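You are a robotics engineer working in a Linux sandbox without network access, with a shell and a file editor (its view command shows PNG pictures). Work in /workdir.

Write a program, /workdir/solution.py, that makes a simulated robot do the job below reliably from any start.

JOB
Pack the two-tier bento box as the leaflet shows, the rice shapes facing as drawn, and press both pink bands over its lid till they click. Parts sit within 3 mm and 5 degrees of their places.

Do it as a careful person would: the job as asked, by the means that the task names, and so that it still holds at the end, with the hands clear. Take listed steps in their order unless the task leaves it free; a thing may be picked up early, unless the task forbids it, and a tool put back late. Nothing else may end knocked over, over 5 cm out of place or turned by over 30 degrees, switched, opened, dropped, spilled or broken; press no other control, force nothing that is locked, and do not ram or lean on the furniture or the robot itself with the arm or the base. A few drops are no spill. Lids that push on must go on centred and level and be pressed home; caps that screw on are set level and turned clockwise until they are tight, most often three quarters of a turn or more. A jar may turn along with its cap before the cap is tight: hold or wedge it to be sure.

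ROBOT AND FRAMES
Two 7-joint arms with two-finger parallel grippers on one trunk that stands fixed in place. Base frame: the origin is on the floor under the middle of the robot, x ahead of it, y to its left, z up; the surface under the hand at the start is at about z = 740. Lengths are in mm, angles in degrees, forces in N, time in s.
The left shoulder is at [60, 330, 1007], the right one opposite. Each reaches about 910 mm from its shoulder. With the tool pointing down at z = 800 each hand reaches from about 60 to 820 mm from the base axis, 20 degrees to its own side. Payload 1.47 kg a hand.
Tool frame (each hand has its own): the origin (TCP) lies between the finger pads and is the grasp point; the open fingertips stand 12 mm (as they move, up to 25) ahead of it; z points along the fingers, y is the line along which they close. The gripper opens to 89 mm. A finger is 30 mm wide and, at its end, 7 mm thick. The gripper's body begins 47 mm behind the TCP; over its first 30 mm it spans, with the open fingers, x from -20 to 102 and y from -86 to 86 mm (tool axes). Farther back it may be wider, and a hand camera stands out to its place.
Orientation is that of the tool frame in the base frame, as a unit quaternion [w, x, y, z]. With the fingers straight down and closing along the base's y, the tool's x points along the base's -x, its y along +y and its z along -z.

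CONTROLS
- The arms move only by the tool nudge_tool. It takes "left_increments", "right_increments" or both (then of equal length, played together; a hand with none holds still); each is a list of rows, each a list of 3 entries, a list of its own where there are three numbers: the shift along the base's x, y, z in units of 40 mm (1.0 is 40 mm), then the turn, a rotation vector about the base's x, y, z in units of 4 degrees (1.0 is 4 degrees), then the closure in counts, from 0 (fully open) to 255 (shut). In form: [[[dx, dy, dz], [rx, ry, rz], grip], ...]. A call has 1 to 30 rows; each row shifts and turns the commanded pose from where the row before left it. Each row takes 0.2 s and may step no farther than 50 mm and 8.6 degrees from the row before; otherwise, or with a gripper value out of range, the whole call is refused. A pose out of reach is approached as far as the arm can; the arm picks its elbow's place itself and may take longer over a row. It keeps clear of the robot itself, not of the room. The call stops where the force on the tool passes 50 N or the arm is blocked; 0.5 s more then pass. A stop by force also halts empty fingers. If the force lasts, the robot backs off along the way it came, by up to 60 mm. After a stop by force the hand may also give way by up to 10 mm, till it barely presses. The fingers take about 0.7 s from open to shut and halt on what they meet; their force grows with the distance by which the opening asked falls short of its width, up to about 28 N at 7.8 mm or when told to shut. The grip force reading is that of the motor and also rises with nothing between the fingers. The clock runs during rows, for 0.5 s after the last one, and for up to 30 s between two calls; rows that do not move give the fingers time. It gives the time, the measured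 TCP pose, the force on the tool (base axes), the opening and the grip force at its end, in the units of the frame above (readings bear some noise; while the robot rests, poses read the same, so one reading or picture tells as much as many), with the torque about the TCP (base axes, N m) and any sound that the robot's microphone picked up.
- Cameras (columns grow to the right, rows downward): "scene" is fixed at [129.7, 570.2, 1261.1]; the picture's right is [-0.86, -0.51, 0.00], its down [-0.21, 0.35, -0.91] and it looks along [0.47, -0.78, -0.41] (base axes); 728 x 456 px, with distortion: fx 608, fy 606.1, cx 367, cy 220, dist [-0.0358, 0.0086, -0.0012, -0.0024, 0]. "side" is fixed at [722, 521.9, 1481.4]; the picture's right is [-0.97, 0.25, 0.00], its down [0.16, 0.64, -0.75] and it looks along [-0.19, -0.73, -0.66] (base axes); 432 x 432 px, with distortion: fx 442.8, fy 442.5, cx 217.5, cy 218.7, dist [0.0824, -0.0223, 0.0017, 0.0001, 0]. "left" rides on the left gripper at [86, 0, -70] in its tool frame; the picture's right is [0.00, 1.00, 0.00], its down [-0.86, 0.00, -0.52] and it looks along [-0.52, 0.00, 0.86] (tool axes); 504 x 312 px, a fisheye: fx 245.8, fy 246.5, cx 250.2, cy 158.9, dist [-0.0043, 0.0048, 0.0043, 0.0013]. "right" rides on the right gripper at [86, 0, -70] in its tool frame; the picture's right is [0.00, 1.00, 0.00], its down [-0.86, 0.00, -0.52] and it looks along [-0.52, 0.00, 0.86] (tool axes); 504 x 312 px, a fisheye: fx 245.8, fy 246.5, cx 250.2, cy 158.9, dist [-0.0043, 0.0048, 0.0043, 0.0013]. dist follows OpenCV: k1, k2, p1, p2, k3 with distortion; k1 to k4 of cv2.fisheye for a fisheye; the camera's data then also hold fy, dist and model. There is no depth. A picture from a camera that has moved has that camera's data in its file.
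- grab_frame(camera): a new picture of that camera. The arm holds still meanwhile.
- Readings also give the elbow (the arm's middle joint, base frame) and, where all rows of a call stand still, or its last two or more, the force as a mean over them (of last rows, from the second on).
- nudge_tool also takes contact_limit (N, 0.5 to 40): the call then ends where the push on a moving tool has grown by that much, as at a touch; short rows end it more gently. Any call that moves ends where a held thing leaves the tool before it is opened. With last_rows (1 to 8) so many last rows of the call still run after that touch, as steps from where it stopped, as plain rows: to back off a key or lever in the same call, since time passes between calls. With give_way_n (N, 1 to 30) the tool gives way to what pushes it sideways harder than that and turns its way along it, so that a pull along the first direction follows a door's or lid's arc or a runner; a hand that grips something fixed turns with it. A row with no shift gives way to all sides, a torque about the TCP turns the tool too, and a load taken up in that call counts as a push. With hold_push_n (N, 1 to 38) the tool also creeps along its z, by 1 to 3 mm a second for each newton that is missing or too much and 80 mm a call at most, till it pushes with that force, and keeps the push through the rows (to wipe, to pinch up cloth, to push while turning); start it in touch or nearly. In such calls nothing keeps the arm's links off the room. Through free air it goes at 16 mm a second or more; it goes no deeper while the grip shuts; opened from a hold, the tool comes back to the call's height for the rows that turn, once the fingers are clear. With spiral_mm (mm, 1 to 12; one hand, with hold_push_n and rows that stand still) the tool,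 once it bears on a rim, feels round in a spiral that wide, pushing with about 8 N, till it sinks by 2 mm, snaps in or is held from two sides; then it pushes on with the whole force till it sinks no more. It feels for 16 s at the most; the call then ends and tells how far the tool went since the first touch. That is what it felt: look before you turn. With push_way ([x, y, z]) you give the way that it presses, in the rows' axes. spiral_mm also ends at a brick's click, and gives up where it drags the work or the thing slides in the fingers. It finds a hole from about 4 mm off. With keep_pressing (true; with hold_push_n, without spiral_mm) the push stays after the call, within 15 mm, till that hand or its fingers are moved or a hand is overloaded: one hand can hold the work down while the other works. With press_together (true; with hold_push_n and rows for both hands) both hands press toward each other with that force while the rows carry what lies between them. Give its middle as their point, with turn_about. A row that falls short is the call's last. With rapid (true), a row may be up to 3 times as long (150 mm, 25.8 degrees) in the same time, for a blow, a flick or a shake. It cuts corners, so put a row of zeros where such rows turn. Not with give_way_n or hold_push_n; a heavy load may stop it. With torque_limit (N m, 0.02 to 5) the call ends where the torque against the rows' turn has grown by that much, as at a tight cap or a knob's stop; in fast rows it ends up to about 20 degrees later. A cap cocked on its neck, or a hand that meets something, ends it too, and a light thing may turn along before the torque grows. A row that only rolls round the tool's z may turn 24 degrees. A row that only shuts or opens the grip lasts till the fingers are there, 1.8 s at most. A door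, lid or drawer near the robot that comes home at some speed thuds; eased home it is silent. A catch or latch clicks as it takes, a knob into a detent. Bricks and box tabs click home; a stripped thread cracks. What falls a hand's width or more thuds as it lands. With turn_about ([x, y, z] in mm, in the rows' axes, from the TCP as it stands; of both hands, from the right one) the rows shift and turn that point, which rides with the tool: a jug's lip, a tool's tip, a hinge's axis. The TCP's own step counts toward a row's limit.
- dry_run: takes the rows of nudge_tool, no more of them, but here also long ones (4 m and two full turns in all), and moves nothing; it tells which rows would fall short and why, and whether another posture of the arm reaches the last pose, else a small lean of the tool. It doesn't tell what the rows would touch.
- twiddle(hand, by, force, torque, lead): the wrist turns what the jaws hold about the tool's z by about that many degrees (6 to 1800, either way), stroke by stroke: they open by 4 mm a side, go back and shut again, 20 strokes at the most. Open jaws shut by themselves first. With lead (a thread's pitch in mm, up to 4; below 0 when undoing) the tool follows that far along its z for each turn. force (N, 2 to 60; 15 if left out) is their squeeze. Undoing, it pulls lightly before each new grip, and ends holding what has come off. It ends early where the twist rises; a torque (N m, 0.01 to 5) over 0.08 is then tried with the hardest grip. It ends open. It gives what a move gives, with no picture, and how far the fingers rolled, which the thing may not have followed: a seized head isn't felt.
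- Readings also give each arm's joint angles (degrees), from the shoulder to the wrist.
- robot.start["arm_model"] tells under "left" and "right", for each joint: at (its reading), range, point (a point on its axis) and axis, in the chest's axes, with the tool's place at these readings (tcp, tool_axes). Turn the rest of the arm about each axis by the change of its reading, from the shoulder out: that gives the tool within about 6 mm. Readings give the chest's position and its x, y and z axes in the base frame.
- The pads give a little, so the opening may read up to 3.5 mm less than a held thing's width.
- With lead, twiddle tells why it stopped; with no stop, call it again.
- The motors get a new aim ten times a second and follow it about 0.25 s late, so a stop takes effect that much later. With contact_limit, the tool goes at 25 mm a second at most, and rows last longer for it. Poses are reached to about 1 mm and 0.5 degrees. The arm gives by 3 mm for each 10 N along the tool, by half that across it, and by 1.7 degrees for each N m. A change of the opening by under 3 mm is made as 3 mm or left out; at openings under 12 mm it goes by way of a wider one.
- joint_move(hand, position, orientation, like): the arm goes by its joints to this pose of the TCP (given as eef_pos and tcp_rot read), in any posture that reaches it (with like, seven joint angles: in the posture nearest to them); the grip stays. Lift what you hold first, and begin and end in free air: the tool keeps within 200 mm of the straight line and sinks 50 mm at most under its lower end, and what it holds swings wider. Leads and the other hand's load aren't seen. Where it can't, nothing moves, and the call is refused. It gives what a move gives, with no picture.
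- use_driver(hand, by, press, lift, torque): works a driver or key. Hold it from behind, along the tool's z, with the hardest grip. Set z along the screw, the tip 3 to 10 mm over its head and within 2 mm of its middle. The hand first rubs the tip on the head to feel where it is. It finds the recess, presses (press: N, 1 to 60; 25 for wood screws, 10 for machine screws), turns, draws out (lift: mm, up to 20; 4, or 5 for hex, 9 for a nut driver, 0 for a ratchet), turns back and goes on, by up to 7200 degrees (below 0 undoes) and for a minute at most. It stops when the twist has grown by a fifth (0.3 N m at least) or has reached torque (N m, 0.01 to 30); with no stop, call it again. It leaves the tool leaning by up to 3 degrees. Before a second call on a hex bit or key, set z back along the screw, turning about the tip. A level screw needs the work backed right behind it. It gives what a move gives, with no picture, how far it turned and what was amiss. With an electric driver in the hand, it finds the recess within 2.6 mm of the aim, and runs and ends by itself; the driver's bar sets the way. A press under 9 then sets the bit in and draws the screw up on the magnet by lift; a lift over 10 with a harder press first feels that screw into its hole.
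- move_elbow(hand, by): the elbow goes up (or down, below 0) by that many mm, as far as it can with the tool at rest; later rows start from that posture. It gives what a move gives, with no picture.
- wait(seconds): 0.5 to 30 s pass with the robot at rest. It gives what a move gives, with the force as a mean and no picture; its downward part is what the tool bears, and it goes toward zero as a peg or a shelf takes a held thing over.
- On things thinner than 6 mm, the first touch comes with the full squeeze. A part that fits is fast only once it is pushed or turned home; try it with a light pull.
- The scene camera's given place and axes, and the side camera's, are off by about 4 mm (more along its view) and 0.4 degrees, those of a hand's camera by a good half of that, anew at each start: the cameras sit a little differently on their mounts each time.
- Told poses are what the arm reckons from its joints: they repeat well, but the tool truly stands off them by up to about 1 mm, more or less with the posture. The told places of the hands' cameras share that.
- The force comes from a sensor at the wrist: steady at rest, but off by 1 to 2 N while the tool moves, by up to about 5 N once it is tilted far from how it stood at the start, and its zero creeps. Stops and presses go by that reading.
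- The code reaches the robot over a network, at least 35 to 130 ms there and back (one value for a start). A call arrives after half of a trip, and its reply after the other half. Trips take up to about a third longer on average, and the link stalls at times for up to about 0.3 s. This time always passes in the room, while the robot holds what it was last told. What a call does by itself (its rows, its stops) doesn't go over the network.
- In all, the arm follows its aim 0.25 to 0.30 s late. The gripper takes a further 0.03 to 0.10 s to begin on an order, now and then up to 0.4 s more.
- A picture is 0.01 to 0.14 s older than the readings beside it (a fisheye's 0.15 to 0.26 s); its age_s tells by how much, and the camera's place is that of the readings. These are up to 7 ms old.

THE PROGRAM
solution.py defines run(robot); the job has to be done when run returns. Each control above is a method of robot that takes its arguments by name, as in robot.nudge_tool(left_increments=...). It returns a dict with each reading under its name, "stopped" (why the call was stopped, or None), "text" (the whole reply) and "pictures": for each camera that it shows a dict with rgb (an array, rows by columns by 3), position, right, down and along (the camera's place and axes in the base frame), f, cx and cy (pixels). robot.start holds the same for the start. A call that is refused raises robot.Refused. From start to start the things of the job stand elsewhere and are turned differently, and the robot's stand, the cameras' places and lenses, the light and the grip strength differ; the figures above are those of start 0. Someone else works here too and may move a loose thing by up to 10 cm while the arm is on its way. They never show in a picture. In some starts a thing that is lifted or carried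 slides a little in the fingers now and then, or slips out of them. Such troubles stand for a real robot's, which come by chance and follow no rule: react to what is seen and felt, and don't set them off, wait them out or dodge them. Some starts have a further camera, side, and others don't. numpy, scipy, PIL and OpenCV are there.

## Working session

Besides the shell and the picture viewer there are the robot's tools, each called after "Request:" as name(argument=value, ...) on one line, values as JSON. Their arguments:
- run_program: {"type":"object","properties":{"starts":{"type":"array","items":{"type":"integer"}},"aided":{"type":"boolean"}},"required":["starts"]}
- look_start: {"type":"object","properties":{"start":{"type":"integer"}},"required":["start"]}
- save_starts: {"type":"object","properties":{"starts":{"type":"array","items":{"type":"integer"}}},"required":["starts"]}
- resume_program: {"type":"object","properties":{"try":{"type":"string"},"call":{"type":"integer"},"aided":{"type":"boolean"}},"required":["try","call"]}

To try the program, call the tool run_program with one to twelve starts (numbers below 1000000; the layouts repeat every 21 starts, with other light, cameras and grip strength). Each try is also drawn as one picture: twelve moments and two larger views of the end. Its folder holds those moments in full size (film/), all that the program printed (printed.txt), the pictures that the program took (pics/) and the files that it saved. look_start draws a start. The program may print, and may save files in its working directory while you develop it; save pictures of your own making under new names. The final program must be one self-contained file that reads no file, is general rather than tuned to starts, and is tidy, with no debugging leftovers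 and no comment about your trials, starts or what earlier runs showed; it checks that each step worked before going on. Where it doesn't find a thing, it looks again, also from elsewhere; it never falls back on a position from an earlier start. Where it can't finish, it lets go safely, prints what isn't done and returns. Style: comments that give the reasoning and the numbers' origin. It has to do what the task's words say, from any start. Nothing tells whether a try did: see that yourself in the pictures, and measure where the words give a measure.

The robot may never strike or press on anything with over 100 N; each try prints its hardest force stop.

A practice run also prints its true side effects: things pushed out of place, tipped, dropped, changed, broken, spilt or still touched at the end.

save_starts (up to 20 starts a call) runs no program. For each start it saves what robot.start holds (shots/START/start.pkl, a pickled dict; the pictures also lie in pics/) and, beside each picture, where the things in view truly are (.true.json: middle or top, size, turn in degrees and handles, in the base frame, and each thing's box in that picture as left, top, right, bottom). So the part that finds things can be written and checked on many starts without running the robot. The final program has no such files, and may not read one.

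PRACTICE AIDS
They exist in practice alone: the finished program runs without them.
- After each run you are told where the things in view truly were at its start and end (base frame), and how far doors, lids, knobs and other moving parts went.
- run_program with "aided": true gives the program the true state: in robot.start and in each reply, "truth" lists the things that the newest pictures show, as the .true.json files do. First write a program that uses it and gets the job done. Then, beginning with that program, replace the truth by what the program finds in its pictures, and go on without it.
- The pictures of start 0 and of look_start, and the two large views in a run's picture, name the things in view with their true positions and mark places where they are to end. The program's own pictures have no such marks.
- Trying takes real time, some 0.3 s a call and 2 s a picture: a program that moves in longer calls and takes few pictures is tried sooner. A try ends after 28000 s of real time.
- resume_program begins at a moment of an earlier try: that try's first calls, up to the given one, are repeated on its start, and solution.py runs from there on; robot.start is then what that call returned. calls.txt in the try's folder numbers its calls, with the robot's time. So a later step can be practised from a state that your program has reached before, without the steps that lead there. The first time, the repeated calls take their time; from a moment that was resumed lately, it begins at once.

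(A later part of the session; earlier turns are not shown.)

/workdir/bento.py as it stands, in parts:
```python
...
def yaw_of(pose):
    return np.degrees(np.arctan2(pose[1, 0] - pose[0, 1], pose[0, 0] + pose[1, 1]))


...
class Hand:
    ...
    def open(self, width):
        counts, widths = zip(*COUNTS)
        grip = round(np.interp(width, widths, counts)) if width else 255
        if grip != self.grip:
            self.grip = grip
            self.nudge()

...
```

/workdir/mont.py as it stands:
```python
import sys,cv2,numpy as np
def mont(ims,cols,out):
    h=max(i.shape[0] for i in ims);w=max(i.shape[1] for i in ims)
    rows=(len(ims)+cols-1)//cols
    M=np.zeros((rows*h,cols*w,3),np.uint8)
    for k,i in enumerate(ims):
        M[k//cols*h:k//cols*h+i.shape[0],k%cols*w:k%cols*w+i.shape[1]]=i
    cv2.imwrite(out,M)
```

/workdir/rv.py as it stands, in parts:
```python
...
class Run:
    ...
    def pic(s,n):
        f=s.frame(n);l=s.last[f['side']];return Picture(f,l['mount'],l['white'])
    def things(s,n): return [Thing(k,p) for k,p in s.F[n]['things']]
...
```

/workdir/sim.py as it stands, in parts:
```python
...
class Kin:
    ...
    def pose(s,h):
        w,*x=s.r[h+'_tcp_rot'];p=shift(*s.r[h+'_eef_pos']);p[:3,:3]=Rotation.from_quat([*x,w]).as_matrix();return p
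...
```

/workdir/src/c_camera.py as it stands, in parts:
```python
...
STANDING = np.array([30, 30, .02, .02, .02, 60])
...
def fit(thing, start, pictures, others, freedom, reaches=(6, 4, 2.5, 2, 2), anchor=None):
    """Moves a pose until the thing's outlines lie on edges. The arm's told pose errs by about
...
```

```bash
cd /workdir && cat src/g_job.py; cat lv.sh rv.py
```

```text
# -------------------------------------------------------------------------------------- the job

# Pictures are aimed 10 degrees above the optical axis, where the fingers hide nothing.
SIGHT = turn(y=-21)[:3, 2]
# Points all over the part of the table that the hands reach.
SURVEY = {'left': [(430, 40), (520, 170), (740, 120), (650, -20)],
          'right': [(400, -420), (400, -180), (500, -330), (620, -200), (820, -230), (720, -330), (830, -440),
                    (620, -440)]}
# Both arms reach here from all sides, and the kit stands farther out.
WORKPLACE = (350, -40)
# A fit with less merit than this is not believed.
SURE = .16
# Parts may be 3 mm and 5 degrees off; measuring them takes up to 0.8 mm and 1.3 degrees of that.
ALLOWED, WANTED = np.array([3, 5]), np.array([2.2, 3.7])


class Job:
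    def __init__(self, robot):
        self.world = World()
        self.hands = [Hand(side, robot, self.world) for side in ('left', 'right')]
        self.hands[0].other, self.hands[1].other = self.hands[::-1]
        self.hand = self.hands[1]
        # The box and all that is in it or on it.
        self.stack = []
        # The part that each step has packed.
        self.done = {}
        self.errors = {}
        # The carry that was begun last.
        self.plan = Carry(self.hand, None, Jaws(OPEN, 0, 0, 0))

    # ------------------------------------------------------------------------------- looking

    def use(self, hand):
        """One hand works while the other rests."""
        hand.other.park()
        self.hand = hand

    def hand_costs(self):
        return [(hand, float(hand is not self.hand)) for hand in self.hands]

    def face(self, point, reach, slant=0, earlier=(), hands=None):
        """Brings a camera to see a point from some distance and slant, and from another side
        than the earlier pictures did."""
        for reach in reach + np.array([0, 35, 80, 150]):
            options, found = [], []
            for (hand, cost), yaw, lean in itertools.product(hands or self.hand_costs(), range(0, 360, 30),
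                                                             (-30, -10, 5, 21, 50)):
                tool = turn(z=yaw) @ turn(y=lean) @ DOWN
                sight = tool[:3, :3] @ SIGHT
                cost += abs(angle_between(sight, -UP) - slant) / 12 + 4 * hidden(
                    point[None], point - reach * sight, self.world.between(point))[0]
                cost += sum(max(50 - angle_between(sight, point - picture.eye), 0) / 8 for picture in earlier)
                options.append((cost, hand, shift(*point - reach * sight) @ tool @ shift(*-MOUNT[:3, 3])))
            for cost, hand, tool in sorted(options, key=lambda option: option[0]):
                if found and cost > min(option[0] for option in found):
                    break
                posture = hand.gap(tool) >= MARGIN and hand.posture(tool)
                if posture:
                    found.append((cost + posture[1], hand, tool))
            for _, hand, tool in sorted(found, key=lambda option: option[0])[:3]:
                self.use(hand)
                if hand.route(tool):
                    return hand.travel(tool)
        raise Setback('no camera gets there')

    def picture_of(self, point, reach, slant=0, earlier=()):
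        self.face(point, reach, slant, earlier)
        return self.hand.look()

    def survey(self):
        """Finds the room's bounds and every part of the kit."""
        world, right, pictures = self.world, self.hands[1], []
        world.reset()
        right.go(shift(y=max(-300 - right.tool[1, 3], 0)) @ right.aim)
        right.settle()
        for hand in self.hands:
            frames = []
            for x, y in SURVEY[hand.side]:
                self.face(np.array([x, y, TABLE]), 300, 15, hands=[(hand, 0)])
                frames.append(hand.frame())
            hand.mount, hand.white = find_mount(frames), find_white(frames)
            pictures += [Picture(frame, hand.mount, hand.white) for frame in frames]
        world.find_wall(pictures)
        world.find_leaflets(pictures)
        for kinds in KIT:
            found = world.search(kinds, pictures)
            if len(found) < len(kinds):
                pictures += self.sweep()
                found = world.search(kinds, pictures)
            if len(found) < len(kinds) and kinds != ['tray']:
                raise Setback(f'a part is missing ({" or ".join(set(kinds))})')
            world.things += found
            world.mark_left()
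        world.add_rack(pictures)
        world.find_left(pictures)
        world.floor = TABLE

    def sweep(self):
        """New pictures of the whole table, from elsewhere."""
        return [self.picture_of(np.array([x + 30, y, TABLE]), 270, 30) for aims in SURVEY.values() for x, y in aims]

    def locate(self, thing):
        """Measures a loose thing from near by. If it is not where it was, the search widens."""
        world, reach, was, near = self.world, 150 + thing.shape.radius, thing.pose, []
        for wider in (None, 130, 1000)[thing.fell:]:
            thing.pose, leads = was, [was]
            if wider:
                pictures = self.sweep() if wider > 200 else near[:1]
                while len(pictures) < 3:
                    pictures.append(self.picture_of(np.r_[thing.middle[:2], TABLE], 300, 15, pictures))
                leads = [sighting.pose for sighting in world.search_again(thing, pictures, wider)]
            for thing.pose in leads:
                near = [self.picture_of(thing.middle, reach, 25)]
                near.append(self.picture_of(thing.middle, reach, 25, near))
                result = max(world.explain(thing, near, *thing.middle[:2], yaw_of(thing.pose)),
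                             world.refine(thing, thing.pose, near), key=credit)
                if result.merit > .8 * SURE:
                    thing.steady = bool(thing.pictures) and distance(thing.pose, result.pose) < 3
                    thing.pose, thing.pictures, thing.fell = result.pose, near, False
                    return world.mark_left()
        thing.pose = was
        raise Setback(f'the {thing.kind} is not to be seen')

    def measure_stack(self, holder, picture):
        """Fits the holder in a picture, and all that is packed goes with it. Returns whether it
        was where it had been."""
        result = fit(holder, holder.pose, [picture], self.world.things, STANDING, (8, 5, 3, 2, 2), picture)
        found = result.merit > .7 * SURE
        motion = (result.pose if found else self.find_stack(holder)) @ inverse(holder.pose)
        for thing in self.stack:
            thing.pose = motion @ thing.pose
        return found

    def find_stack(self, holder):
        """Looks down from higher up, keeping whatever the hand holds as it hangs."""
        hand, pictures = self.hand, []
        x, y = holder.pose[:2, 3]
        upright = turn(*rotation_between(np.eye(4), hand.tool))
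        for aside in ((0, 0), (0, 90), (0, -90), (80, 0)):
            tool = shift(x + aside[0], y + aside[1], holder.skin[2][2] + 190) @ upright
            if hand.route(tool):
                hand.travel(tool)
                pictures.append(hand.look())
        loose = [thing for thing in self.world.things if thing not in self.stack and thing is not hand.load]
        grid = cells((x - 210, x + 210), (y - 210, y + 210))
        red = section(grid, holder.pose[2, 3] + holder.shape.section, pictures, lambda p: p.share('red'), loose)
        # Whoever moved the box is taken not to have turned it round.
        starts = [shift(x, y, holder.pose[2, 3]) @ turn(z=wrap(yaw - yaw_of(holder.pose), 180) + yaw_of(holder.pose))
                  for _, x, y, yaw in spots(holder.shape, grid, *red, 3)]
        best = max((fit(holder, start, pictures, loose, STANDING, (12, 9, 6, 4, 2, 2)) for start in starts),
                   key=lambda result: result.merit, default=Fit(None))
        if best.merit < .5 * SURE:
            raise Setback('the box is not to be seen')
        return best.pose

    # ------------------------------------------------------------------------------ carrying

    def loose(self):
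        return [thing for thing in self.world.of(*GRASPS) if thing not in self.stack]

    def take(self, plan):
        hand, thing, jaws, world = plan.hand, plan.thing, plan.jaws, self.world
        thing.tried.append(plan)
        self.use(hand)
        hand.open(jaws.wide)
        hand.travel(backed_off(thing.pose @ inverse(plan.held), HOVER))
        picture = hand.look()
        freedom = FREE if 5 < tilt_of(thing.pose) < 50 else NEARLY_STANDING
        result = fit(thing, thing.pose, thing.pictures + [picture], world.things, freedom, anchor=picture)
        here = fit(thing, result.pose, [picture], world.things, STANDING, (3, 2), picture)
        if (here.edges < .14 or distance(here.pose, thing.pose) > 9) and not thing.steady:
            raise Setback(f'the {thing.kind} has moved')
        thing.pose, thing.pictures, self.plan, plan.origin = result.pose, [], plan, result.pose
        tool = thing.pose @ inverse(plan.held)
        hand.go(backed_off(tool, 25))
        # In a tight place the fingers may brush something on the last millimetres.
        hand.move(tool, 5, contact_limit=5)
        if distance(hand.tool, tool) > 2.5:
            raise Setback(f'something is in the way at the {thing.kind}')
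        hand.grasp(thing, jaws, plan.held)
        hand.go(shift(z=10) @ hand.aim, 5)
        hand.go(shift(z=HOVER - 10) @ hand.aim)
        thing.tried = []

    def lose_load(self):
        thing, self.hand.load = self.hand.load, None
        thing.pose, thing.fell = self.world.set_down(thing, self.hand.last_held)[0], True

    def check_load(self, picture):
        """Sees whether the load is still held as it was taken."""
        hand, load = self.hand, self.hand.load
        result = fit(load, load.pose, [picture], self.world.things, IN_HAND, (14, 9, 5, 3, 3), picture)
        if result.merit < .4 * SURE and hand.squeeze < 1:
            self.lose_load()
            raise Setback(f'the {load.kind} has slipped out')
        # So near the camera, and half hidden by the fingers, a fit is only good to about 2 mm.
        if result.merit > .6 * SURE and load.pose[2, 3] - result.pose[2, 3] > 2.5:
            load.pose = shift(z=result.pose[2, 3] - load.pose[2, 3]) @ load.pose
            hand.held = inverse(hand.tool) @ load.pose

    def let_go(self):
        hand = self.hand
        hand.load = None
        hand.open(self.plan.jaws.loose)
        hand.go(backed_off(hand.aim, 15), 5)
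        hand.go(backed_off(hand.aim, HOVER - 15))

    def stands(self, thing, near, yaws):
        """Poses for letting a thing go on clear parts of the table, with their costs. Food rights
        itself from a tilt of 15 degrees, which spares the hand that much of a steep lean. What
        lies out of reach for standing it up may first be laid down nearer."""
        tilts = [(np.eye(4), 0)]
        if thing.kind in FOOD:
            tilts += [(turn(*15 * np.array(axis)), 2) for axis in ((0, 1), (0, -1), (1, 0), (-1, 0))]
        if tilt_of(thing.pose) > 50:
            tilts += [(side, 24 if side is FLAT else 12) for side in thing.shape.sides]
        places = self.world.clear_places(thing, near, turn(z=yaws[0]))
        level = TABLE + (1 if thing.kind in FOOD else -.5)
        return [(shift(x, y, level - carry(tilt, thing.shape.corners)[:, 2].min()) @ turn(z=yaw) @ tilt, cost + more)
                for tilt, more in tilts for x, y, cost in places for yaw in yaws]

    def put_down(self, goal):
        hand, thing = self.hand, self.hand.load
        hand.travel(shift(z=30) @ goal @ inverse(hand.held))
        self.check_load(hand.look())
        hand.move(goal @ inverse(hand.held), 4, contact_limit=4)
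        self.let_go()
        if tilt_of(thing.pose) < 50:
            thing.pose = self.world.set_down(thing, shift(*thing.pose[:3, 3]) @ turn(z=yaw_of(thing.pose)))[0]

    def set_aside(self, thing, near, yaws=range(0, 360, 45)):
        """Stands a thing on a clear place. Returns whether there was a way to do so."""
        goals = self.stands(thing, near, yaws)
        while plan := plan_carry(self.hand_costs(), thing, goals, False):
            # If it cannot be stood up at once, it has to be left where the next grasp gets it on.
            goal, cost = goals.pop(plan.choice)
            better = [other for other in goals if other[1] < cost - 6]
            with self.world.without([thing]):
                if tilt_of(goal) < 50 or plan_carry(self.hand_costs(), Thing(thing.kind, goal), better, False):
                    break
        if plan:
            self.take(plan)
            self.put_down(plan.goal)
        return bool(plan)

    def make_room(self, thing, goals, packing):
        """Sets aside the neighbour that is most in the way of taking a thing."""
        near = [other for other in self.loose() if other is not thing and other.kind != 'divider'
                and distance(other.pose, thing.pose) < other.shape.radius + 150]
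        with self.world.without(near):
            plan = near and plan_carry(self.hand_costs(), thing, goals, packing)
        if not plan:
            return False
        tool = thing.pose @ inverse(plan.held)
        fixed = [other for other in self.world.things if other not in near]

        def gap(other):
            with self.world.without(fixed + [third for third in near if third is not other]):
                return min(plan.hand.gap(backed_off(tool, by), plan.jaws.wide) for by in (0, 30))

        other = min(near, key=gap)
        self.locate(other)
        return self.set_aside(other, other.middle[:2] + 120 * unit(other.middle - thing.middle)[:2])

    def recover(self):
        """Brings the hand back into free air after a setback, with its load if it still has it."""
        hand = self.hand
        hand.call('wait', seconds=.5)
        hand.aim = hand.tool
        if hand.load and hand.opening < max(self.plan.jaws.width - 4.5, 2):
            self.lose_load()
        if not hand.load and hand.opening < self.plan.jaws.loose and self.plan.jaws.wide > self.plan.jaws.grip:
            hand.open(self.plan.jaws.loose)
        for _ in range(6):
            if hand.gap(hand.tool) >= MARGIN or hand.move(backed_off(hand.aim, 20), 7):
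                break
        if hand.load:
            self.check_load(hand.look())

    def persist(self, action, *arguments):
        """Has several goes at something."""
        for attempt in range(5):
            try:
                if attempt:
                    self.recover()
                return action(*arguments)
            except Setback as setback:
                reason = setback
        raise reason

    # ------------------------------------------------------------------------------- packing

    def bring_box(self):
        """Where the box stands at first, only one arm may reach it, and tall parts are near."""
        box, = self.world.of('box')
        if self.hand.load:
            self.put_down(self.plan.goal)
        while distance(box.pose, shift(*WORKPLACE, TABLE)) > 30:
            self.locate(box)
            if self.set_aside(box, WORKPLACE, (-90, 90)):
                break
            if not self.make_room(box, self.stands(box, WORKPLACE, (-90, 90)), False):
                raise Setback('no hand can take the box')
        # The leaflet's front is the side that faces the robot.
        box.pose = box.pose @ turn(z=180 * (yaw_of(box.pose) > 0))
        self.stack = [box]
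        self.measure_stack(box, self.picture_of(box.middle, 220))

    def fetch(self, step, holder):
        """Gets a part into a hand in such a way that it can be packed. Where its place allows no
        such grip, food is first stood elsewhere; for other parts room is made."""
        thing = min((thing for thing in self.loose() if thing.kind == step.kind),
                    key=lambda thing: distance(thing.pose, holder.pose))
        goals, aside = [(holder.pose @ pose, 0) for pose in releases(step)], holder.middle[:2] + (60, -200)
        for _ in range(4):
            self.locate(thing)
            upright = tilt_of(thing.pose) < 5
            direct = thing.kind not in FOOD or (upright and len(thing.tried) < 2)
            if direct and (plan := plan_carry(self.hand_costs(), thing, goals, True)):
                plan.release = inverse(holder.pose) @ plan.goal
                return self.take(plan)
            if upright and thing.kind not in FOOD and self.make_room(thing, goals, True):
                continue
            if not (self.set_aside(thing, aside)
                    or self.make_room(thing, self.stands(thing, aside, range(0, 360, 45)), False)):
                break
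        raise Setback(f'no hand can take the {step.kind}')

    def vantage(self, holder, over):
        """The pose near to one over the holder from which the holder is measured best."""
        hand, best = self.hand, (np.inf, over)
        load = Thing(hand.load.kind, hand.load.pose)
        for x, y, z in itertools.product((0, -35, -70, 35), (0, -50, 50), (0, 30)):
            tool = shift(*(turn(z=yaw_of(over @ DOWN)) @ DOWN)[:3, :3] @ (x, y, -z)) @ over
            load.pose = tool @ hand.held
            view = View(hand.lens, tool, hand.opening, hand.mount)
            cost = uncertainty(holder, view, self.stack + [load]) + np.linalg.norm((x, y, z)) / 250
            if cost < best[0] and hand.gap(tool) >= MARGIN and hand.posture(tool):
                best = cost, tool
        return best[1]

    def insert(self, step, holder):
        hand, thing, release, food = self.hand, self.hand.load, self.plan.release, step.kind in FOOD
        rise = max(part.skin[2][2] for part in self.stack) + 18 - (holder.pose @ release)[2, 3]
        for _ in range(3):
            hand.travel(self.vantage(holder, shift(z=rise) @ holder.pose @ release @ inverse(hand.held)))
            picture = hand.look()
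            self.check_load(picture)
            if self.measure_stack(holder, picture):
                break
        tool = holder.pose @ release @ inverse(hand.held)
        self.plan.offers += 1
        hand.go(shift(z=rise) @ tool)
        hand.go(shift(z=rise - 12) @ tool, 6)
        # Hard parts are pressed lightly onto their seats. Food may touch down a little early.
        stopped = hand.move(shift(z=-3 * (not food)) @ tool, 4, contact_limit=4 if food else 5)
        # The tier and the lid stand 6 mm too high if they miss their seat, the others more.
        high = hand.tool[2, 3] - tool[2, 3]
        if 'left the tool' in (stopped or '') or high > (3.5 if step.kind in ('tier', 'lid') else 5 if food else 8):
            raise Setback(f'the {step.kind} does not go in')
        if step.kind == 'band':
            self.press_band()
        self.let_go()
        thing.pose = holder.pose @ shift(*step.place)
        self.stack.append(thing)
        self.done[step] = thing
        if step.kind == 'divider':
            holder.riders.append(thing)

    def unpack(self, step, holder):
        thing = self.done.pop(step)
        self.stack.remove(thing)
        if thing in holder.riders:
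            holder.riders.remove(thing)

    def press_band(self):
        """Presses harder and harder until the hooks click under the lugs."""
        hand = self.hand
        clicked = any(hand.nudge(rows=8, hold_push_n=force).get('heard') for force in (15, 25, 32, 38))
        hand.aim = hand.tool
        if not clicked:
            raise Setback('the band does not click')

    def inspect(self, step, holder):
        """Measures a packed part and its holder in the same picture, so that the arm's error drops
        out. Returns how far it is from its place in mm and degrees, or None if it is not there.
        A doubtful result is averaged with that from another side."""
        thing, pictures, offs = self.done[step], [], []
        # The tier and the lid hide what they stand on, and cannot sit aside on it.
        covers = step.kind in ('tier', 'lid')
        for slant in (0, 12, 12):
            pictures.append(self.picture_of(thing.middle, 130 + thing.shape.radius, slant, pictures))
            if self.measure_stack(thing if covers else holder, pictures[-1]) and covers:
                return np.zeros(2)
            result = fit(thing, thing.pose, pictures[-1:], self.world.things, STANDING, (8, 5, 3, 2, 2), pictures[-1])
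            if result.merit > .6 * SURE:
                off = inverse(holder.pose @ shift(*step.place)) @ result.pose
                offs.append((*off[:2, 3], wrap(yaw_of(off), thing.shape.repeat or 1e-6)))
                x, y, yaw = np.mean(offs, 0)
                error = np.array([np.hypot(x, y), abs(yaw)])
                thing.pose, thing.pictures = holder.pose @ shift(*np.add(step.place, (x, y, 0))) @ turn(z=yaw), pictures
                if (error < .7 * WANTED).all() or len(offs) > 1:
                    break
        return error if offs else None

    def drag(self, thing, goal):
        """Slides food that no grasp reaches, with the shut fingertips on its top. Food and arm
        give by 0.8 mm a newton together, so 2.5 mm deep is a push of 3 N."""
        tools = [thing.pose @ shift(z=thing.shape.height - 2.5) @ turn(z=yaw - yaw_of(inverse(goal) @ thing.pose))
                 @ DOWN @ shift(z=-tip_ahead(0)) for yaw in range(0, 360, 90)]
        hand, way = self.hand, (goal - thing.pose)[:3, 3]
        tool = min(tools, key=lambda tool: difficulty(hand, tool, 0, thing, 1))
        hand.open(0)
        hand.travel(shift(z=HOVER) @ tool)
        hand.go(shift(z=8) @ tool)
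        hand.move(tool, 2, contact_limit=5)
        hand.move(shift(*way) @ hand.aim, 1, contact_limit=5)
        hand.go(shift(z=10) @ hand.aim, 3)
        hand.go(shift(z=HOVER) @ hand.aim)
        hand.open(OPEN)
        thing.pose = goal

    def pack(self, step):
        """Sees to it that a step's part is in its place, correcting it up to three times."""
        holder, = self.world.of(step.holder)
        for correction in range(4):
            if self.hand.load and self.plan.release is None:
                self.put_down(self.plan.goal)
            # A part that will not go in may have shifted in the jaws.
            if self.hand.load and self.plan.offers >= 2:
                self.put_down(self.plan.origin)
            if step not in self.done:
                if not self.hand.load:
                    self.fetch(step, holder)
                self.insert(step, holder)
            thing, error = self.done[step], self.inspect(step, holder)
            # What is pressed home or has something in it is left alone.
            final = step.kind == 'band' or any(other.place[:2] == step.place[:2] and other.kind in BALLS
                                               for other in self.done if step.kind == 'cup')
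            if error is None and not final:
                self.unpack(step, holder)
                raise Setback(f'the {step.kind} is not in its place')
            if final or correction == 3 or (error < WANTED).all():
                self.errors[step] = error
                return
            if step.kind in ('roll', 'pot', 'fish cake') + BALLS:
                self.drag(thing, holder.pose @ shift(*step.place))
            else:
                self.unpack(step, holder)
                self.fetch(step, holder)

    def finish(self):
        """Stands back whatever is still held and takes both hands away."""
        if self.hand.load:
            self.put_down(self.plan.origin)
        for hand in self.hand, self.hand.other:
            hand.park()


def run(robot):
    job = Job(robot)
    try:
        job.persist(job.survey)
        job.persist(job.bring_box)
        for i, step in enumerate(STEPS):
            # Later parts may have pushed earlier ones, so all are seen to before they are covered.
            if step.kind in ('tier', 'lid'):
                for earlier in STEPS[:i - 1]:
                    if earlier.holder == step.holder and earlier.kind in FOOD:
                        job.persist(job.pack, earlier)
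            job.persist(job.pack, step)
    except Setback as setback:
        print(f'Giving up: {setback}.')
    try:
        job.persist(job.finish)
    except Setback as setback:
        print(f'The hands are not clear: {setback}.')
    missing = [step.kind for step in STEPS if step not in job.done]
    doubtful = [step.kind for step in job.done if job.errors.get(step) is None or (job.errors[step] > ALLOWED).any()]
    if missing:
        print(f'Not packed: {", ".join(missing)}.')
    if doubtful:
        print(f'Packed, but perhaps not within 3 mm and 5 degrees: {", ".join(doubtful)}.')
# lv.sh RUN_START from-pattern [n] : compact log
d=runs/$(echo $1 | sed 's/_/_start/'); sed -n "/${2:-.}/,\$p" $d/log.txt | grep -vE "${4:-^$}" | sed -E 's/ c[0-9]+ / /; s/; the commanded pose[^[]*//; s/nudge_tool stopped in //; s/\.0\b//g; s/  +/ /g' | cut -c1-${W:-165} | head -${3:-40}
# rv.py: pictures of a run of the real program
import sys,glob,pickle,cv2,numpy as np
from bento import *
from mont import mont
from off import draw,kind_of
np.set_printoptions(precision=1,suppress=True,linewidth=200)
class Run:
    def __init__(s,name):
        s.d=glob.glob(f'runs/{name}*')[0] if '_' not in name else f"runs/{name.split('_')[0]}_start{name.split('_')[1]}"
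        s.F={f['n']:f for f in pickle.load(open(s.d+'/frames.pkl','rb'))}
        s.files=[f for f in sorted(glob.glob(s.d+'/pics/*.png')) if '/000_' not in f]
        s.last={}
        for f in s.F.values(): s.last[f['side']]=f
    def frame(s,n): return dict(s.F[n],rgb=cv2.imread(s.files[n-1])[:,:,::-1].copy())
    def pic(s,n):
        f=s.frame(n);l=s.last[f['side']];return Picture(f,l['mount'],l['white'])
    def things(s,n): return [Thing(k,p) for k,p in s.F[n]['things']]
    def truth(s,n):
        out=[]
        for t in s.F[n]['truth'] or []:
            k=kind_of(t['name'])
            if k is None: continue
            sh=SHAPES[k];th=Thing(k,shift(*t['centre'])@turn(z=t['yaw'])@shift(0,-4.1*(k=='triangle'),-sh.height/2));th.t=t;out.append(th)
        return out
def zoom(p,things,c,r=60,k=3,others=None,g=.8):
    M=np.array([[k,0,-(c[0]-r)*k],[0,k,-(c[1]-r)*k]],float)
    im=cv2.warpAffine(np.clip(p.rgb,0,255).astype(np.uint8)[:,:,::-1].copy(),M,(int(2*r*k),int(2*r*k)),flags=cv2.INTER_CUBIC)
    im=(255*(im/255.)**g).astype(np.uint8)
    for t in things:
        for _,pts,n in visible_outline(t,t.pose,p,[o for o in (others or things) if o is not t and o.kind not in('leaflets','tray')]):
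            for u in p.pixels(pts)@M[:,:2].T+M[:,2]: cv2.circle(im,tuple(np.round(u).astype(int)),1,(255,255,0),-1)
    return im
class Fake:
    class Refused(Exception): pass
    def __init__(s,st): s.start=pickle.load(open(f'shots/{st}/start.pkl','rb'))
def job_at(R,n):
    j=Job(Fake(0));F=R.F[n];W=j.world;W.things=R.things(n);W.wall=F['wall'];W.left=F['left'];W.floor=TABLE
    for h in j.hands:
        if h.side==F['side']: h.joints=F['joints'];h.tool=h.aim=F['tool'];h.opening=F['opening'];j.hand=h
        h.mount=R.last[h.side]['mount']
    o=j.hand.other;o.joints=o.posture(REST[o.side])[0];o.tool=o.aim=REST[o.side];o.settle()
    return j
if __name__=='__main__':
    R=Run(sys.argv[1]);ims=[]
    k=float(sys.argv[2])
    for n in map(int,sys.argv[4:]):
        p=R.pic(n);im=draw(p,[t for t in R.things(n) if t.kind not in('leaflets','tray')],k if k>1 else 1)
        cv2.putText(im,str(n),(2,14),0,.5,(0,255,255),1);ims.append(im if k>=1 else cv2.resize(im,None,fx=k,fy=k,interpolation=cv2.INTER_AREA))
    mont(ims,int(sys.argv[3]),'v/a.png')
```

```bash
cd /workdir && echo ---19; tail -25 runs/031_start19/log.txt | cut -c1-260; echo ---12; grep -n "==" runs/031_start12/log.txt | tail -5;  sh lv.sh 031_12 "== meatball" 45
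```

```text
---19
1496s c1141 p203   stack MOVED 299.5,105.6,824.0 y-91.2 t0.0 m0.00 e0.03 n318 | true [301.0, 105.0, 843.0] y89.0 t0 err [-1.5  0.6  0.5] dy-0.2
1512s c1147 p203    .. nudge_tool  snap [([301.7, 162.8, 866.9], [-3.7, -7.4, 24.7])]
1512s c1147 p203   release 302.1,164.2,747.2 y88.9 t0.7 [-3.7 -7.4 24.7]
1514s c1149 p203  SETBACK the right hand did not get there (None) m0.00 e0.03 n318
1518s c1152 p203 == band (-55, 0, -74)
1526s c1159 p205  locate band 301.5,163.4,747.2 y88.7 t0.7 m0.08 
1526s c1159 p205  ROOM band
1526s c1159 p205  ASIDE band
1526s c1159 p205  ROOM band
1526s c1159 p205  SETBACK no hand can take the band m0.37 e0.58 n98
1529s c1160 p205 == band (-55, 0, -74)
1535s c1167 p207  locate band 301.1,164.0,747.2 y88.9 t0.7 m0.09 
1535s c1167 p207  take right 300.6,162.6,867.2 y-1.1 t0.7 [40 22  0 28]
1543s c1174 p208    .. nudge_tool stopped in row 5 (right hand): touch  [([300.2, 162.5, 879.5], [-0.6, -0.8, 1.3])]
1543s c1174 p208  SETBACK something is in the way at the band m0.35 e0.60 n62
1547s c1177 p208 == band (-55, 0, -74)
1554s c1184 p210  locate band 300.7,163.8,747.1 y88.9 t0.7 m0.11 
1554s c1184 p210  take right 300.2,162.4,867.2 y178.9 t0.7 [40 22  0 28]
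1564s c1191 p211    .. nudge_tool stopped in row 5 (right hand): touch  [([300.8, 162.7, 879.6], [-0.6, -0.4, 1.1])]
1564s c1191 p211  SETBACK something is in the way at the band m0.35 e0.62 n61
1568s c1194 p211 == band (-55, 0, -74)
1576s c1201 p213  locate band 301.6,163.6,747.1 y88.8 t0.7 m0.06 
1576s c1201 p213  take left 301.1,162.1,867.1 y178.8 t0.7 [40 22  0 28]
1587s c1209 p214    .. nudge_tool stopped in row 5 (left hand): touch  [([301.7, 162.5, 878.9], [-0.9, -0.1, 0.8])]
1587s c1209 p214  SETBACK something is in the way at the band m0.44 e0.65 n62
---12
128:612s c455 p73 == meatball (-57, 21.5, 11.5)
136:633s c475 p77 == meatball (-57, 21.5, 11.5)
138:642s c482 p78 == meatball (-57, 21.5, 11.5)
140:714s c542 p95 == meatball (-57, 21.5, 11.5)
142:793s c605 p112 == meatball (-57, 21.5, 11.5)
612s p73 == meatball (-57, 21.5, 11.5)
620s p75 locate meatball 459.5,-310.7,740 y0 t0 m0.40 | true [460, -312, 752] y158 t0 err [-0.5 1.3 0.7]
620s p75 take right 459.5,-310.7,781.5 y180 t0 [38. 24.4 21.6 25.3]
626s p76 hover 459.6,-310.9,739.8 y0 t0 m0.25 e0.31 n41 | true [460, -312, 752] y158 t0 err [-0.4 1.1 0.5]
629s p76 grip 22.4 0.6 [ 0.9 -0.9 0.5]
630s p76 .. row 1 (right hand): the held thing left the tool[([459.2, -310.9, 783.3], [1, -0.8, 0.4])]
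630s p76 SETBACK the right hand did not get there (stopped in row 1 (right ha m0.25 e0.31 n41
633s p77 load m0.09 e0.46 n21 d [-0. -0. 1.5] -0 22.4 0.3 | true [459, -311, 775] y159 t0 err [ 0.7 -0.1 -0.4]
633s p77 == meatball (-57, 21.5, 11.5)
639s p78 SETBACK the meatball has slipped out m0.05 e0.24 n21
642s p78 == meatball (-57, 21.5, 11.5)
713s p95 SETBACK the meatball is not to be seen m0.06 e0.10 n82
714s p95 == meatball (-57, 21.5, 11.5)
792s p112 SETBACK the meatball is not to be seen m0.06 e0.09 n82
793s p112 == meatball (-57, 21.5, 11.5)
870s p129 SETBACK the meatball is not to be seen m0.06 e0.11 n82
```

```bash
cd /workdir && echo ---16; tail -42 runs/031_start16/log.txt | sed -E 's/ c[0-9]+ / /; s/; the commanded pose[^[]*//; s/nudge_tool stopped in //; s/\.0\b//g; s/  +/ /g' | cut -c1-190
```

```text
---16
565s p74 load m0.29 e0.65 n15 d [-0. -0. -0.7] 0 4 25.7 | true [307, 12, 865] y-90 t1 err [ 1.1 -0.2 -0.5] dy-0.2
565s p74 stack 342.6,-16,779 y-90.1 t0 m0.67 e0.82 n56 | true [342, -17, 805] y90 t0 err [ 0.6 1. -0.5] dy-0.1
571s p74 release 343.4,12.2,788.8 y89.9 t0.2 [-0.4 1. 4.5]
577s p75 stack 342.5,-16.5,779 y-90.2 t0 m0.77 e0.83 n104 | true [342, -16, 805] y90 t0 err [ 0.5 -0.5 -0.5] dy-0.2
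577s p75 RESULT divider [0.1 0.1] 0.1,-0,0 y0.1 t0 m0.71 e0.82 n48 true [ 0.3 -0.1] y-180 t1 z789
577s p75 == divider (28.3, 0, 10)
587s p77 locate divider 643.4,128.7,750 y151 t90 m0.15 | true [644, 149, 764] y-119 t18 err [-15.1 -12.3 -14. ] dy-90
587s p77 ASIDE divider
587s p77 ROOM divider
587s p77 SETBACK no hand can take the divider m0.02 e0.10 n76
588s p77 == divider (28.3, 0, 10)
595s p79 locate divider 642.4,133,750 y151.3 t90 m0.13 | true [644, 149, 764] y-119 t18 err [-16.1 -8.1 -14. ] dy-89.7
595s p79 ASIDE divider
595s p79 ROOM divider
595s p79 SETBACK no hand can take the divider m0.13 e0.32 n29
596s p79 == divider (28.3, 0, 10)
618s p85 locate divider 642.2,157.7,748 y61.1 t0 m0.19 | true [644, 149, 764] y-119 t18 err [-1.8 8.7 0.5] dy0.1
618s p85 take left 642.2,157.7,794.6 y151.1 t0 [17 4 0 12]
625s p86 hover 643.3,155.6,747.9 y62.9 t0 m0.09 e0.19 n47 | true [644, 149, 764] y-119 t18 err [-0.7 6.6 0.4] dy1.9
627s p86 grip 4 25.6 [ 0.4 -0.2 0.8]
634s p87 load m0.53 e0.87 n16 d [0. 0. 0.8] 0 4 25.7 | true [346, -46, 864] y-90 t0 err [-4.1 0.5 0. ] dy-0.3
634s p87 stack 342.5,-16.6,779 y-90.2 t0 m0.30 e0.45 n94 | true [342, -16, 805] y90 t0 err [ 0.5 -0.6 -0.5] dy-0.2
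638s p87 .. row 4 (left hand): touch [([342.6, -45.3, 876.3], [-0.2, -0.1, 1.2])]
638s p87 SETBACK the divider does not go in m0.30 e0.45 n94
641s p88 load m0.53 e0.88 n16 d [0. 0. 1.1] -0 4 25.5 | true [346, -45, 866] y-90 t0 err [-4.5 0.2 0.2] dy-0.3
641s p88 == divider (28.3, 0, 10)
643s p89 load m0.52 e0.88 n16 d [0. 0. 1.2] -0 4 26 | true [346, -45, 864] y-90 t0 err [-4.5 0.2 0.3] dy-0.3
643s p89 stack 342.3,-16.3,779 y-90.2 t0 m0.31 e0.46 n94 | true [342, -16, 804] y90 t0 err [ 0.3 -0.3 0.5] dy-0.2
647s p89 .. row 4 (left hand): touch [([342.6, -44.6, 876.3], [-0.2, -0.4, 0.7])]
647s p89 SETBACK the divider does not go in m0.31 e0.46 n94
650s p90 load m0.52 e0.87 n16 d [0. 0. 0.5] -0 4 25.6 | true [346, -45, 866] y-90 t0 err [-4.6 0.3 0. ] dy-0.3
650s p90 == divider (28.3, 0, 10)
654s p91 load SLID m0.44 e0.75 n16 d [-0. -0. 2.7] -0 4 25.7 | true [646, 152, 791] y-117 t1 err [-3.6 3.3 0.4] dy-0.2
657s p91 release 643.7,154.9,748.6 y62.8 t0.3 [ 0.4 -0.3 1.9]
667s p93 locate divider 647.8,152.9,748 y63 t0 m0.70 | true [647, 152, 764] y-117 t0 err [0.8 0.9 0.5] dy0
667s p93 take left 647.8,152.9,794.6 y153 t0 [17 4 0 12]
677s p94 hover 647.5,153,747.9 y63.1 t0 m0.29 e0.46 n47 | true [647, 152, 764] y-117 t0 err [0.5 1. 0.4] dy0.1
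679s p94 grip 4 25.7 [0. 0. 0.1]
684s p94 .. joint_move stopped (left hand): the held thing left the tool[([648, 152.6, 908.1], [0.3, 0, -0.1])]
684s p94 SETBACK the left arm stopped on its way (stopped (left hand): the he m0.29 e0.46 n47
686s p95 load m0.00 e0.02 n16 d [-0. -0. -0.1] -0 0 22.6 | true [647, 91, 756] y67 t113 err [ 1. 61.9 38.4] dy-3.9
688s p95 release 647.9,152.8,747.4 y63.1 t0.1 [ 0.1 -0.1 0.1]
```

```bash
cd /workdir && sh lv.sh 031_19 "== lid" 45
```

```text
1381s p180 == lid (0, 0, 45)
1396s p182 locate lid 801,-124.3,740 y88.2 t0 m0.49 | true [800, -125, 760] y-92 t0 err [ 1. 0.7 -0.5] dy0.2
1396s p182 take right 791.3,-124,785.8 y178.2 t25 [66 48 0 58]
1412s p183 hover 800.7,-124.3,739.4 y88.2 t0 m0.51 e0.55 n66 | true [800, -125, 760] y-92 t0 err [ 0.7 0.7 -1.1] dy0.2
1415s p183 grip 47.9 27.8 [-0.3 -0.3 0.3]
1424s p184 load m0.42 e0.50 n59 d [-0.8 -0. 1.4] -0 47.9 27.5 | true [337, 106, 868] y89 t0 err [-1.1 -0.3 -0.6] dy0.6
1424s p184 stack 300.4,105,779 y-90.4 t0 m0.33 e0.49 n59 | true [301, 105, 804] y90 t0 err [-0.6 0. 0.5] dy-0.4
1428s p184 .. row 4 (right hand): touch [([310.2, 105.3, 869], [-0.2, -0.5, 0.1])]
1428s p184 release 300.5,105.3,823.3 y-90.2 t0.1 [-0.2 -0.5 0.1]
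1434s p185 stack 300,105,824 y-90.6 t0 m0.37 e0.54 n78 | true [301, 105, 843] y89 t0 err [-1. 0. 0.5] dy0.4
1434s p185 RESULT lid [0. 0.] -0,0,0 y-0 t0 m0.37 e0.54 n78 true [0. 0.] y-1 t0 z824
1434s p185 == band (-55, 0, -74)
1441s p187 locate band 513.7,-91.7,740 y75.1 t0 m0.61 
1441s p187 take right 513.7,-91.7,860 y165.1 t0 [40 22 0 28]
1448s p188 hover 514.7,-91.5,739.6 y75.2 t0 m0.63 e0.73 n63 
1450s p188 grip 22.1 28.5 [-0.6 0.1 0.5]
1456s p189 load m0.36 e0.65 n34 d [0. 0. 0.7] 0 22.1 27.6 
1467s p193 stack MOVED 300,105.3,824 y-91.2 t0 m0.00 e0.03 n317 | true [301, 105, 843] y89 t0 err [-1. 0.3 0.5] dy-0.2
1470s p194 load m0.38 e0.65 n34 d [0. 0.1 0.6] 0 22.1 27.9 
1482s p198 stack MOVED 300.2,105.4,824 y-90.7 t0 m0.00 e0.03 n317 | true [301, 105, 843] y89 t0 err [-0.8 0.4 0.5] dy0.3
1485s p199 load m0.38 e0.66 n34 d [0. 0.1 0.6] 0 22.1 27.5 
1496s p203 stack MOVED 299.5,105.6,824 y-91.2 t0 m0.00 e0.03 n318 | true [301, 105, 843] y89 t0 err [-1.5 0.6 0.5] dy-0.2
1512s p203 .. nudge_tool snap [([301.7, 162.8, 866.9], [-3.7, -7.4, 24.7])]
1512s p203 release 302.1,164.2,747.2 y88.9 t0.7 [-3.7 -7.4 24.7]
1514s p203 SETBACK the right hand did not get there (None) m0.00 e0.03 n318
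1518s p203 == band (-55, 0, -74)
1526s p205 locate band 301.5,163.4,747.2 y88.7 t0.7 m0.08 
1526s p205 ROOM band
1526s p205 ASIDE band
1526s p205 ROOM band
1526s p205 SETBACK no hand can take the band m0.37 e0.58 n98
1529s p205 == band (-55, 0, -74)
1535s p207 locate band 301.1,164,747.2 y88.9 t0.7 m0.09 
1535s p207 take right 300.6,162.6,867.2 y-1.1 t0.7 [40 22 0 28]
1543s p208 .. row 5 (right hand): touch [([300.2, 162.5, 879.5], [-0.6, -0.8, 1.3])]
1543s p208 SETBACK something is in the way at the band m0.35 e0.60 n62
1547s p208 == band (-55, 0, -74)
1554s p210 locate band 300.7,163.8,747.1 y88.9 t0.7 m0.11 
1554s p210 take right 300.2,162.4,867.2 y178.9 t0.7 [40 22 0 28]
1564s p211 .. row 5 (right hand): touch [([300.8, 162.7, 879.6], [-0.6, -0.4, 1.1])]
1564s p211 SETBACK something is in the way at the band m0.35 e0.62 n61
1568s p211 == band (-55, 0, -74)
1576s p213 locate band 301.6,163.6,747.1 y88.8 t0.7 m0.06 
1576s p213 take left 301.1,162.1,867.1 y178.8 t0.7 [40 22 0 28]
1587s p214 .. row 5 (left hand): touch [([301.7, 162.5, 878.9], [-0.9, -0.1, 0.8])]
```

```bash
cd /workdir && OMP_NUM_THREADS=1 python rv.py 031_19 1 3 185 189 191 204 205 208
```

```text
(no output)
```

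View /workdir/v/a.png

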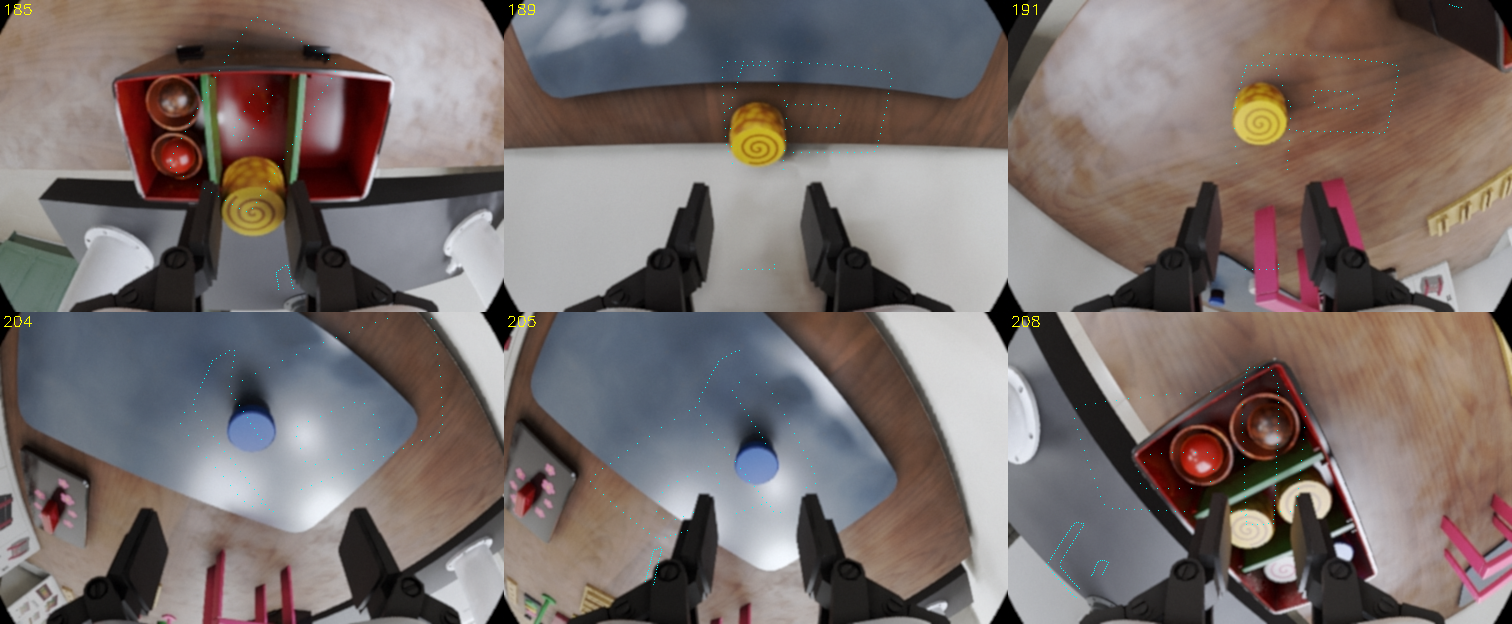

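```bash
cd /workdir && ls runs/031_start19/pics | tail -3; sed -i "s|s.files=\[f for f in sorted(glob.glob(s.d+'/pics/\*.png')) if|s.files=[f for f in sorted(glob.glob(s.d+'/pics/*.png'),key=lambda f:int(f.split('/')[-1].split('_')[0])) if|" rv.py && grep -n "s.files=" rv.py; OMP_NUM_THREADS=1 python rv.py 031_19 1 3 185 189 191 204 205 208
```

```text
988_right.png
993_right.json
993_right.png
11:        s.files=[f for f in sorted(glob.glob(s.d+'/pics/*.png'),key=lambda f:int(f.split('/')[-1].split('_')[0])) if '/000_' not in f]
```

View /workdir/v/a.png

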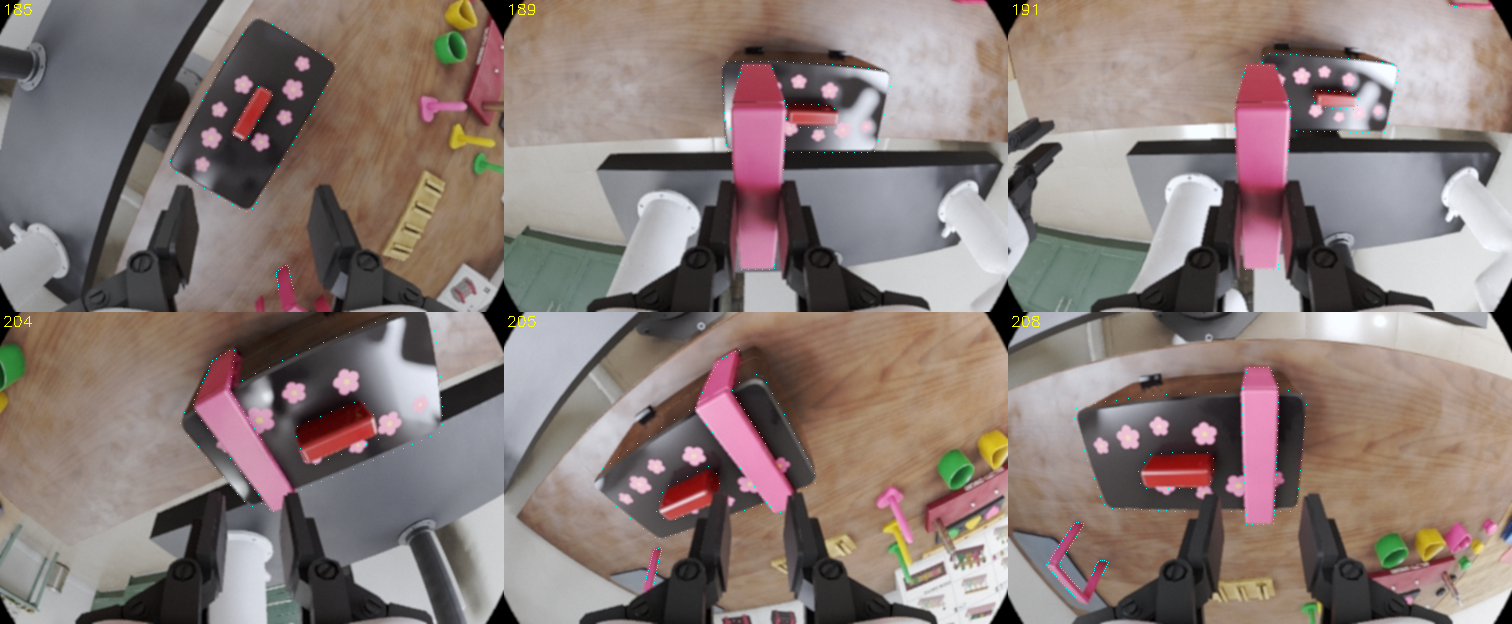

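```bash
cd /workdir && cat > t1.py <<'E'
import json,glob
from rv import *
for s in range(40):
    T={}
    for f in glob.glob(f'shots/{s}/pics/*.true.json'):
        d=json.load(open(f)); d=d if isinstance(d,list) else d.get('things',d)
        for t in d:
            if 'divider' in t['name']: T[tuple(t['centre'])]=t.get('tilt')
    if any(T.values()): print(s,T)
R=Run('031_16')
last=None
for n in sorted(R.F):
    d=[(t['centre'],t['tilt']) for t in R.F[n]['truth'] or [] if 'divider' in t['name'] and t['centre'][0]>560 and t['centre'][1]>135]
    if d and d!=last: print(n,d); last=d
R=Run('031_19')
for n in (189,194,199):
    p=R.pic(n);th=R.things(n);lid=[t for t in th if t.kind=='lid'][0]
    r=fit(lid,lid.pose,[p],th,STANDING,(8,5,3,2,2),p);print(n,r.merit,r.edges,r.contrast,r.points,r.pose[:3,3],yaw_of(r.pose))
E
OMP_NUM_THREADS=1 python t1.py; grep -h -A4 -E "locate (tomato|meatball)" runs/0{29,30,31}_start*/log.txt | grep -E "take|grip|locate" | sed -E 's/ c[0-9]+ / /; s/\| true.*err/err/' | cut -c1-110 | tail -40
```

```text
1 [([639.0, 140.0, 764.0], 0)]
32 [([639.0, 141.0, 764.0], 18)]
74 [([644.0, 149.0, 764.0], 18)]
91 [([646.0, 152.0, 791.0], 1)]
92 [([647.0, 152.0, 764.0], 0)]
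189 0.0783053209381975 0.21836603007849117 0.16757095106877387 70 [301.6 107.7 824. ] -89.75281977924212
194 0.06909432837561613 0.19681377484264845 0.15574519403162412 70 [301.1 107.3 824. ] -89.61421219330339
199 0.08601857960226969 0.23105674008720598 0.1789505123102572 70 [301.4 107.6 824. ] -89.73866045937513
620s p75  locate meatball 459.5,-310.7,740.0 y0.0 t0.0 m0.40 err [-0.5  1.3  0.7]
620s p75  take right 459.5,-310.7,781.5 y180.0 t0.0 [38.  24.4 21.6 25.3]
629s p76   grip 22.4 0.6 [ 0.9 -0.9  0.5]
752s p98  locate meatball 856.2,-426.3,740.0 y0.0 t0.0 m0.23 err [-0.8  0.7  0.7]
752s p98  take right 848.8,-422.0,774.1 y-30.0 t33.0 [38.  26.4 23.9 34. ]
764s p99   grip 25.7 3.3 [-0.2 -0.9 -0.2]
789s p102  locate meatball 360.8,-96.1,740.0 y29.9 t0.0 m0.60 err [-0.2 -0.1  0.7]
789s p102  take right 360.8,-96.1,781.5 y-150.1 t0.0 [38.  24.4 21.6 25.3]
807s p105  locate meatball 361.0,-96.1,740.0 y29.9 t0.0 m0.41 err [ 0.  -0.1  0.7]
807s p105  take right 361.0,-96.1,781.5 y119.9 t0.0 [38.  24.4 21.6 25.3]
815s p106   grip 23.1 2.5 [ 0.2 -1.1 -0.1]
889s p115  locate tomato 382.3,-363.8,740.0 y0.0 t0.0 m0.57 err [-0.7  0.2  0.4]
889s p115  take right 382.3,-363.8,781.5 y-90.0 t0.0 [38.  23.8 21.  25.3]
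907s p118  locate tomato 382.1,-364.0,740.0 y0.0 t0.0 m0.56 err [-0.9  0.   0.4]
907s p118  take right 382.1,-364.0,781.5 y-60.0 t0.0 [38.  23.8 21.  25.3]
929s p121  locate tomato 382.3,-363.8,740.0 y-0.0 t0.0 m0.58 err [-0.7  0.2  0.4]
929s p121  take right 382.3,-363.8,772.9 y-0.0 t0.0 [38.  25.8 23.3 34. ]
938s p122   grip 25.7 4.2 [-0.5 -0.9 -0.1]
956s p125  locate tomato 360.2,-97.8,740.0 y90.2 t0.0 m0.45 err [0.2 0.2 0.4]
956s p125  take right 360.2,-97.8,781.5 y-149.8 t0.0 [38.  23.8 21.  25.3]
965s p126   grip 22.4 3.3 [-0.3 -0.6  0. ]
```

```bash
cd /workdir && grep -nE " p(2[89]|3[0-3]|7[1-4]) " runs/031_start16/log.txt | sed -E 's/ c[0-9]+ / /; s/; the commanded pose[^[]*//; s/nudge_tool stopped in //; s/\.0\b//g; s/  +/ /g' | cut -c1-170; OMP_NUM_THREADS=1 python rv.py 031_16 1 3 30 31 32 72 76 77
```

```text
27:201s p28 stack 340,-15.3,740 y-90.1 t0 m0.73 e0.83 n100 | true [341, -16, 763] y-90 t0 err [-1. 0.7 -0.5] dy-0.1
28:201s p28 RESULT divider [0.2 0.2] 0,0.2,0 y0.2 t0 m0.74 e0.89 n53 true [ 0.3 -0. ] y180 t0 z744
29:201s p28 == divider (28.3, 0, 4)
30:212s p30 locate divider 598.7,68.7,748 y61 t0 m0.37 | true [597, 65, 764] y-119 t18 err [1.7 3.7 0.5] dy-0
31:212s p30 take right 598.7,68.7,794.6 y151 t0 [17 4 0 12]
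32:219s p31 hover 598,68.1,748.1 y61.2 t0 m0.08 e0.22 n37 | true [597, 65, 764] y-119 t18 err [1. 3.1 0.6] dy0.2
33:221s p31 grip 4 25.3 [0.6 0.4 2.7]
34:228s p32 load m0.39 e0.76 n16 d [-0. 0. -0.7] 0 4 25.6 | true [341, -44, 819] y-90 t1 err [-1.2 0.5 0.4] dy-0.1
35:228s p32 stack 340.8,-16.3,740 y-90.3 t0 m0.43 e0.57 n93 | true [341, -16, 763] y-90 t0 err [-0.2 -0.3 -0.5] dy-0.3
36:234s p32 .. row 13 (right hand): touch [([340.7, -44.4, 791.3], [-0.2, -0.2, 0.6])]
37:234s p32 release 340.6,-44.1,744.3 y89.9 t0.3 [-0.2 -0.2 0.6]
38:242s p33 stack 341.5,-16.4,740 y-90.1 t0 m0.56 e0.67 n147 | true [341, -16, 763] y-90 t0 err [ 0.5 -0.4 -0.5] dy-0.1
39:242s p33 RESULT divider [0.3 0. ] -0,0.3,0 y-0 t0 m0.68 e0.82 n53 true [-0.3 0. ] y0 t0 z744
40:242s p33 == heart (-57, 0, 4)
106:549s p72 locate divider 624.3,111.3,748 y61.2 t0 m0.45 | true [620, 106, 764] y-119 t18 err [4.3 5.3 0.5] dy0.2
107:549s p72 take left 624.3,111.3,794.6 y151.2 t0 [17 4 0 12]
108:557s p73 hover 624.2,111.1,747.9 y61.2 t0 m0.00 e0.14 n37 | true [620, 106, 764] y-119 t18 err [4.2 5.1 0.4] dy0.2
109:559s p73 grip 4 25.5 [ 0.6 -0.2 1.9]
110:565s p74 load m0.29 e0.65 n15 d [-0. -0. -0.7] 0 4 25.7 | true [307, 12, 865] y-90 t1 err [ 1.1 -0.2 -0.5] dy-0.2
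111:565s p74 stack 342.6,-16,779 y-90.1 t0 m0.67 e0.82 n56 | true [342, -17, 805] y90 t0 err [ 0.6 1. -0.5] dy-0.1
112:571s p74 release 343.4,12.2,788.8 y89.9 t0.2 [-0.4 1. 4.5]
```

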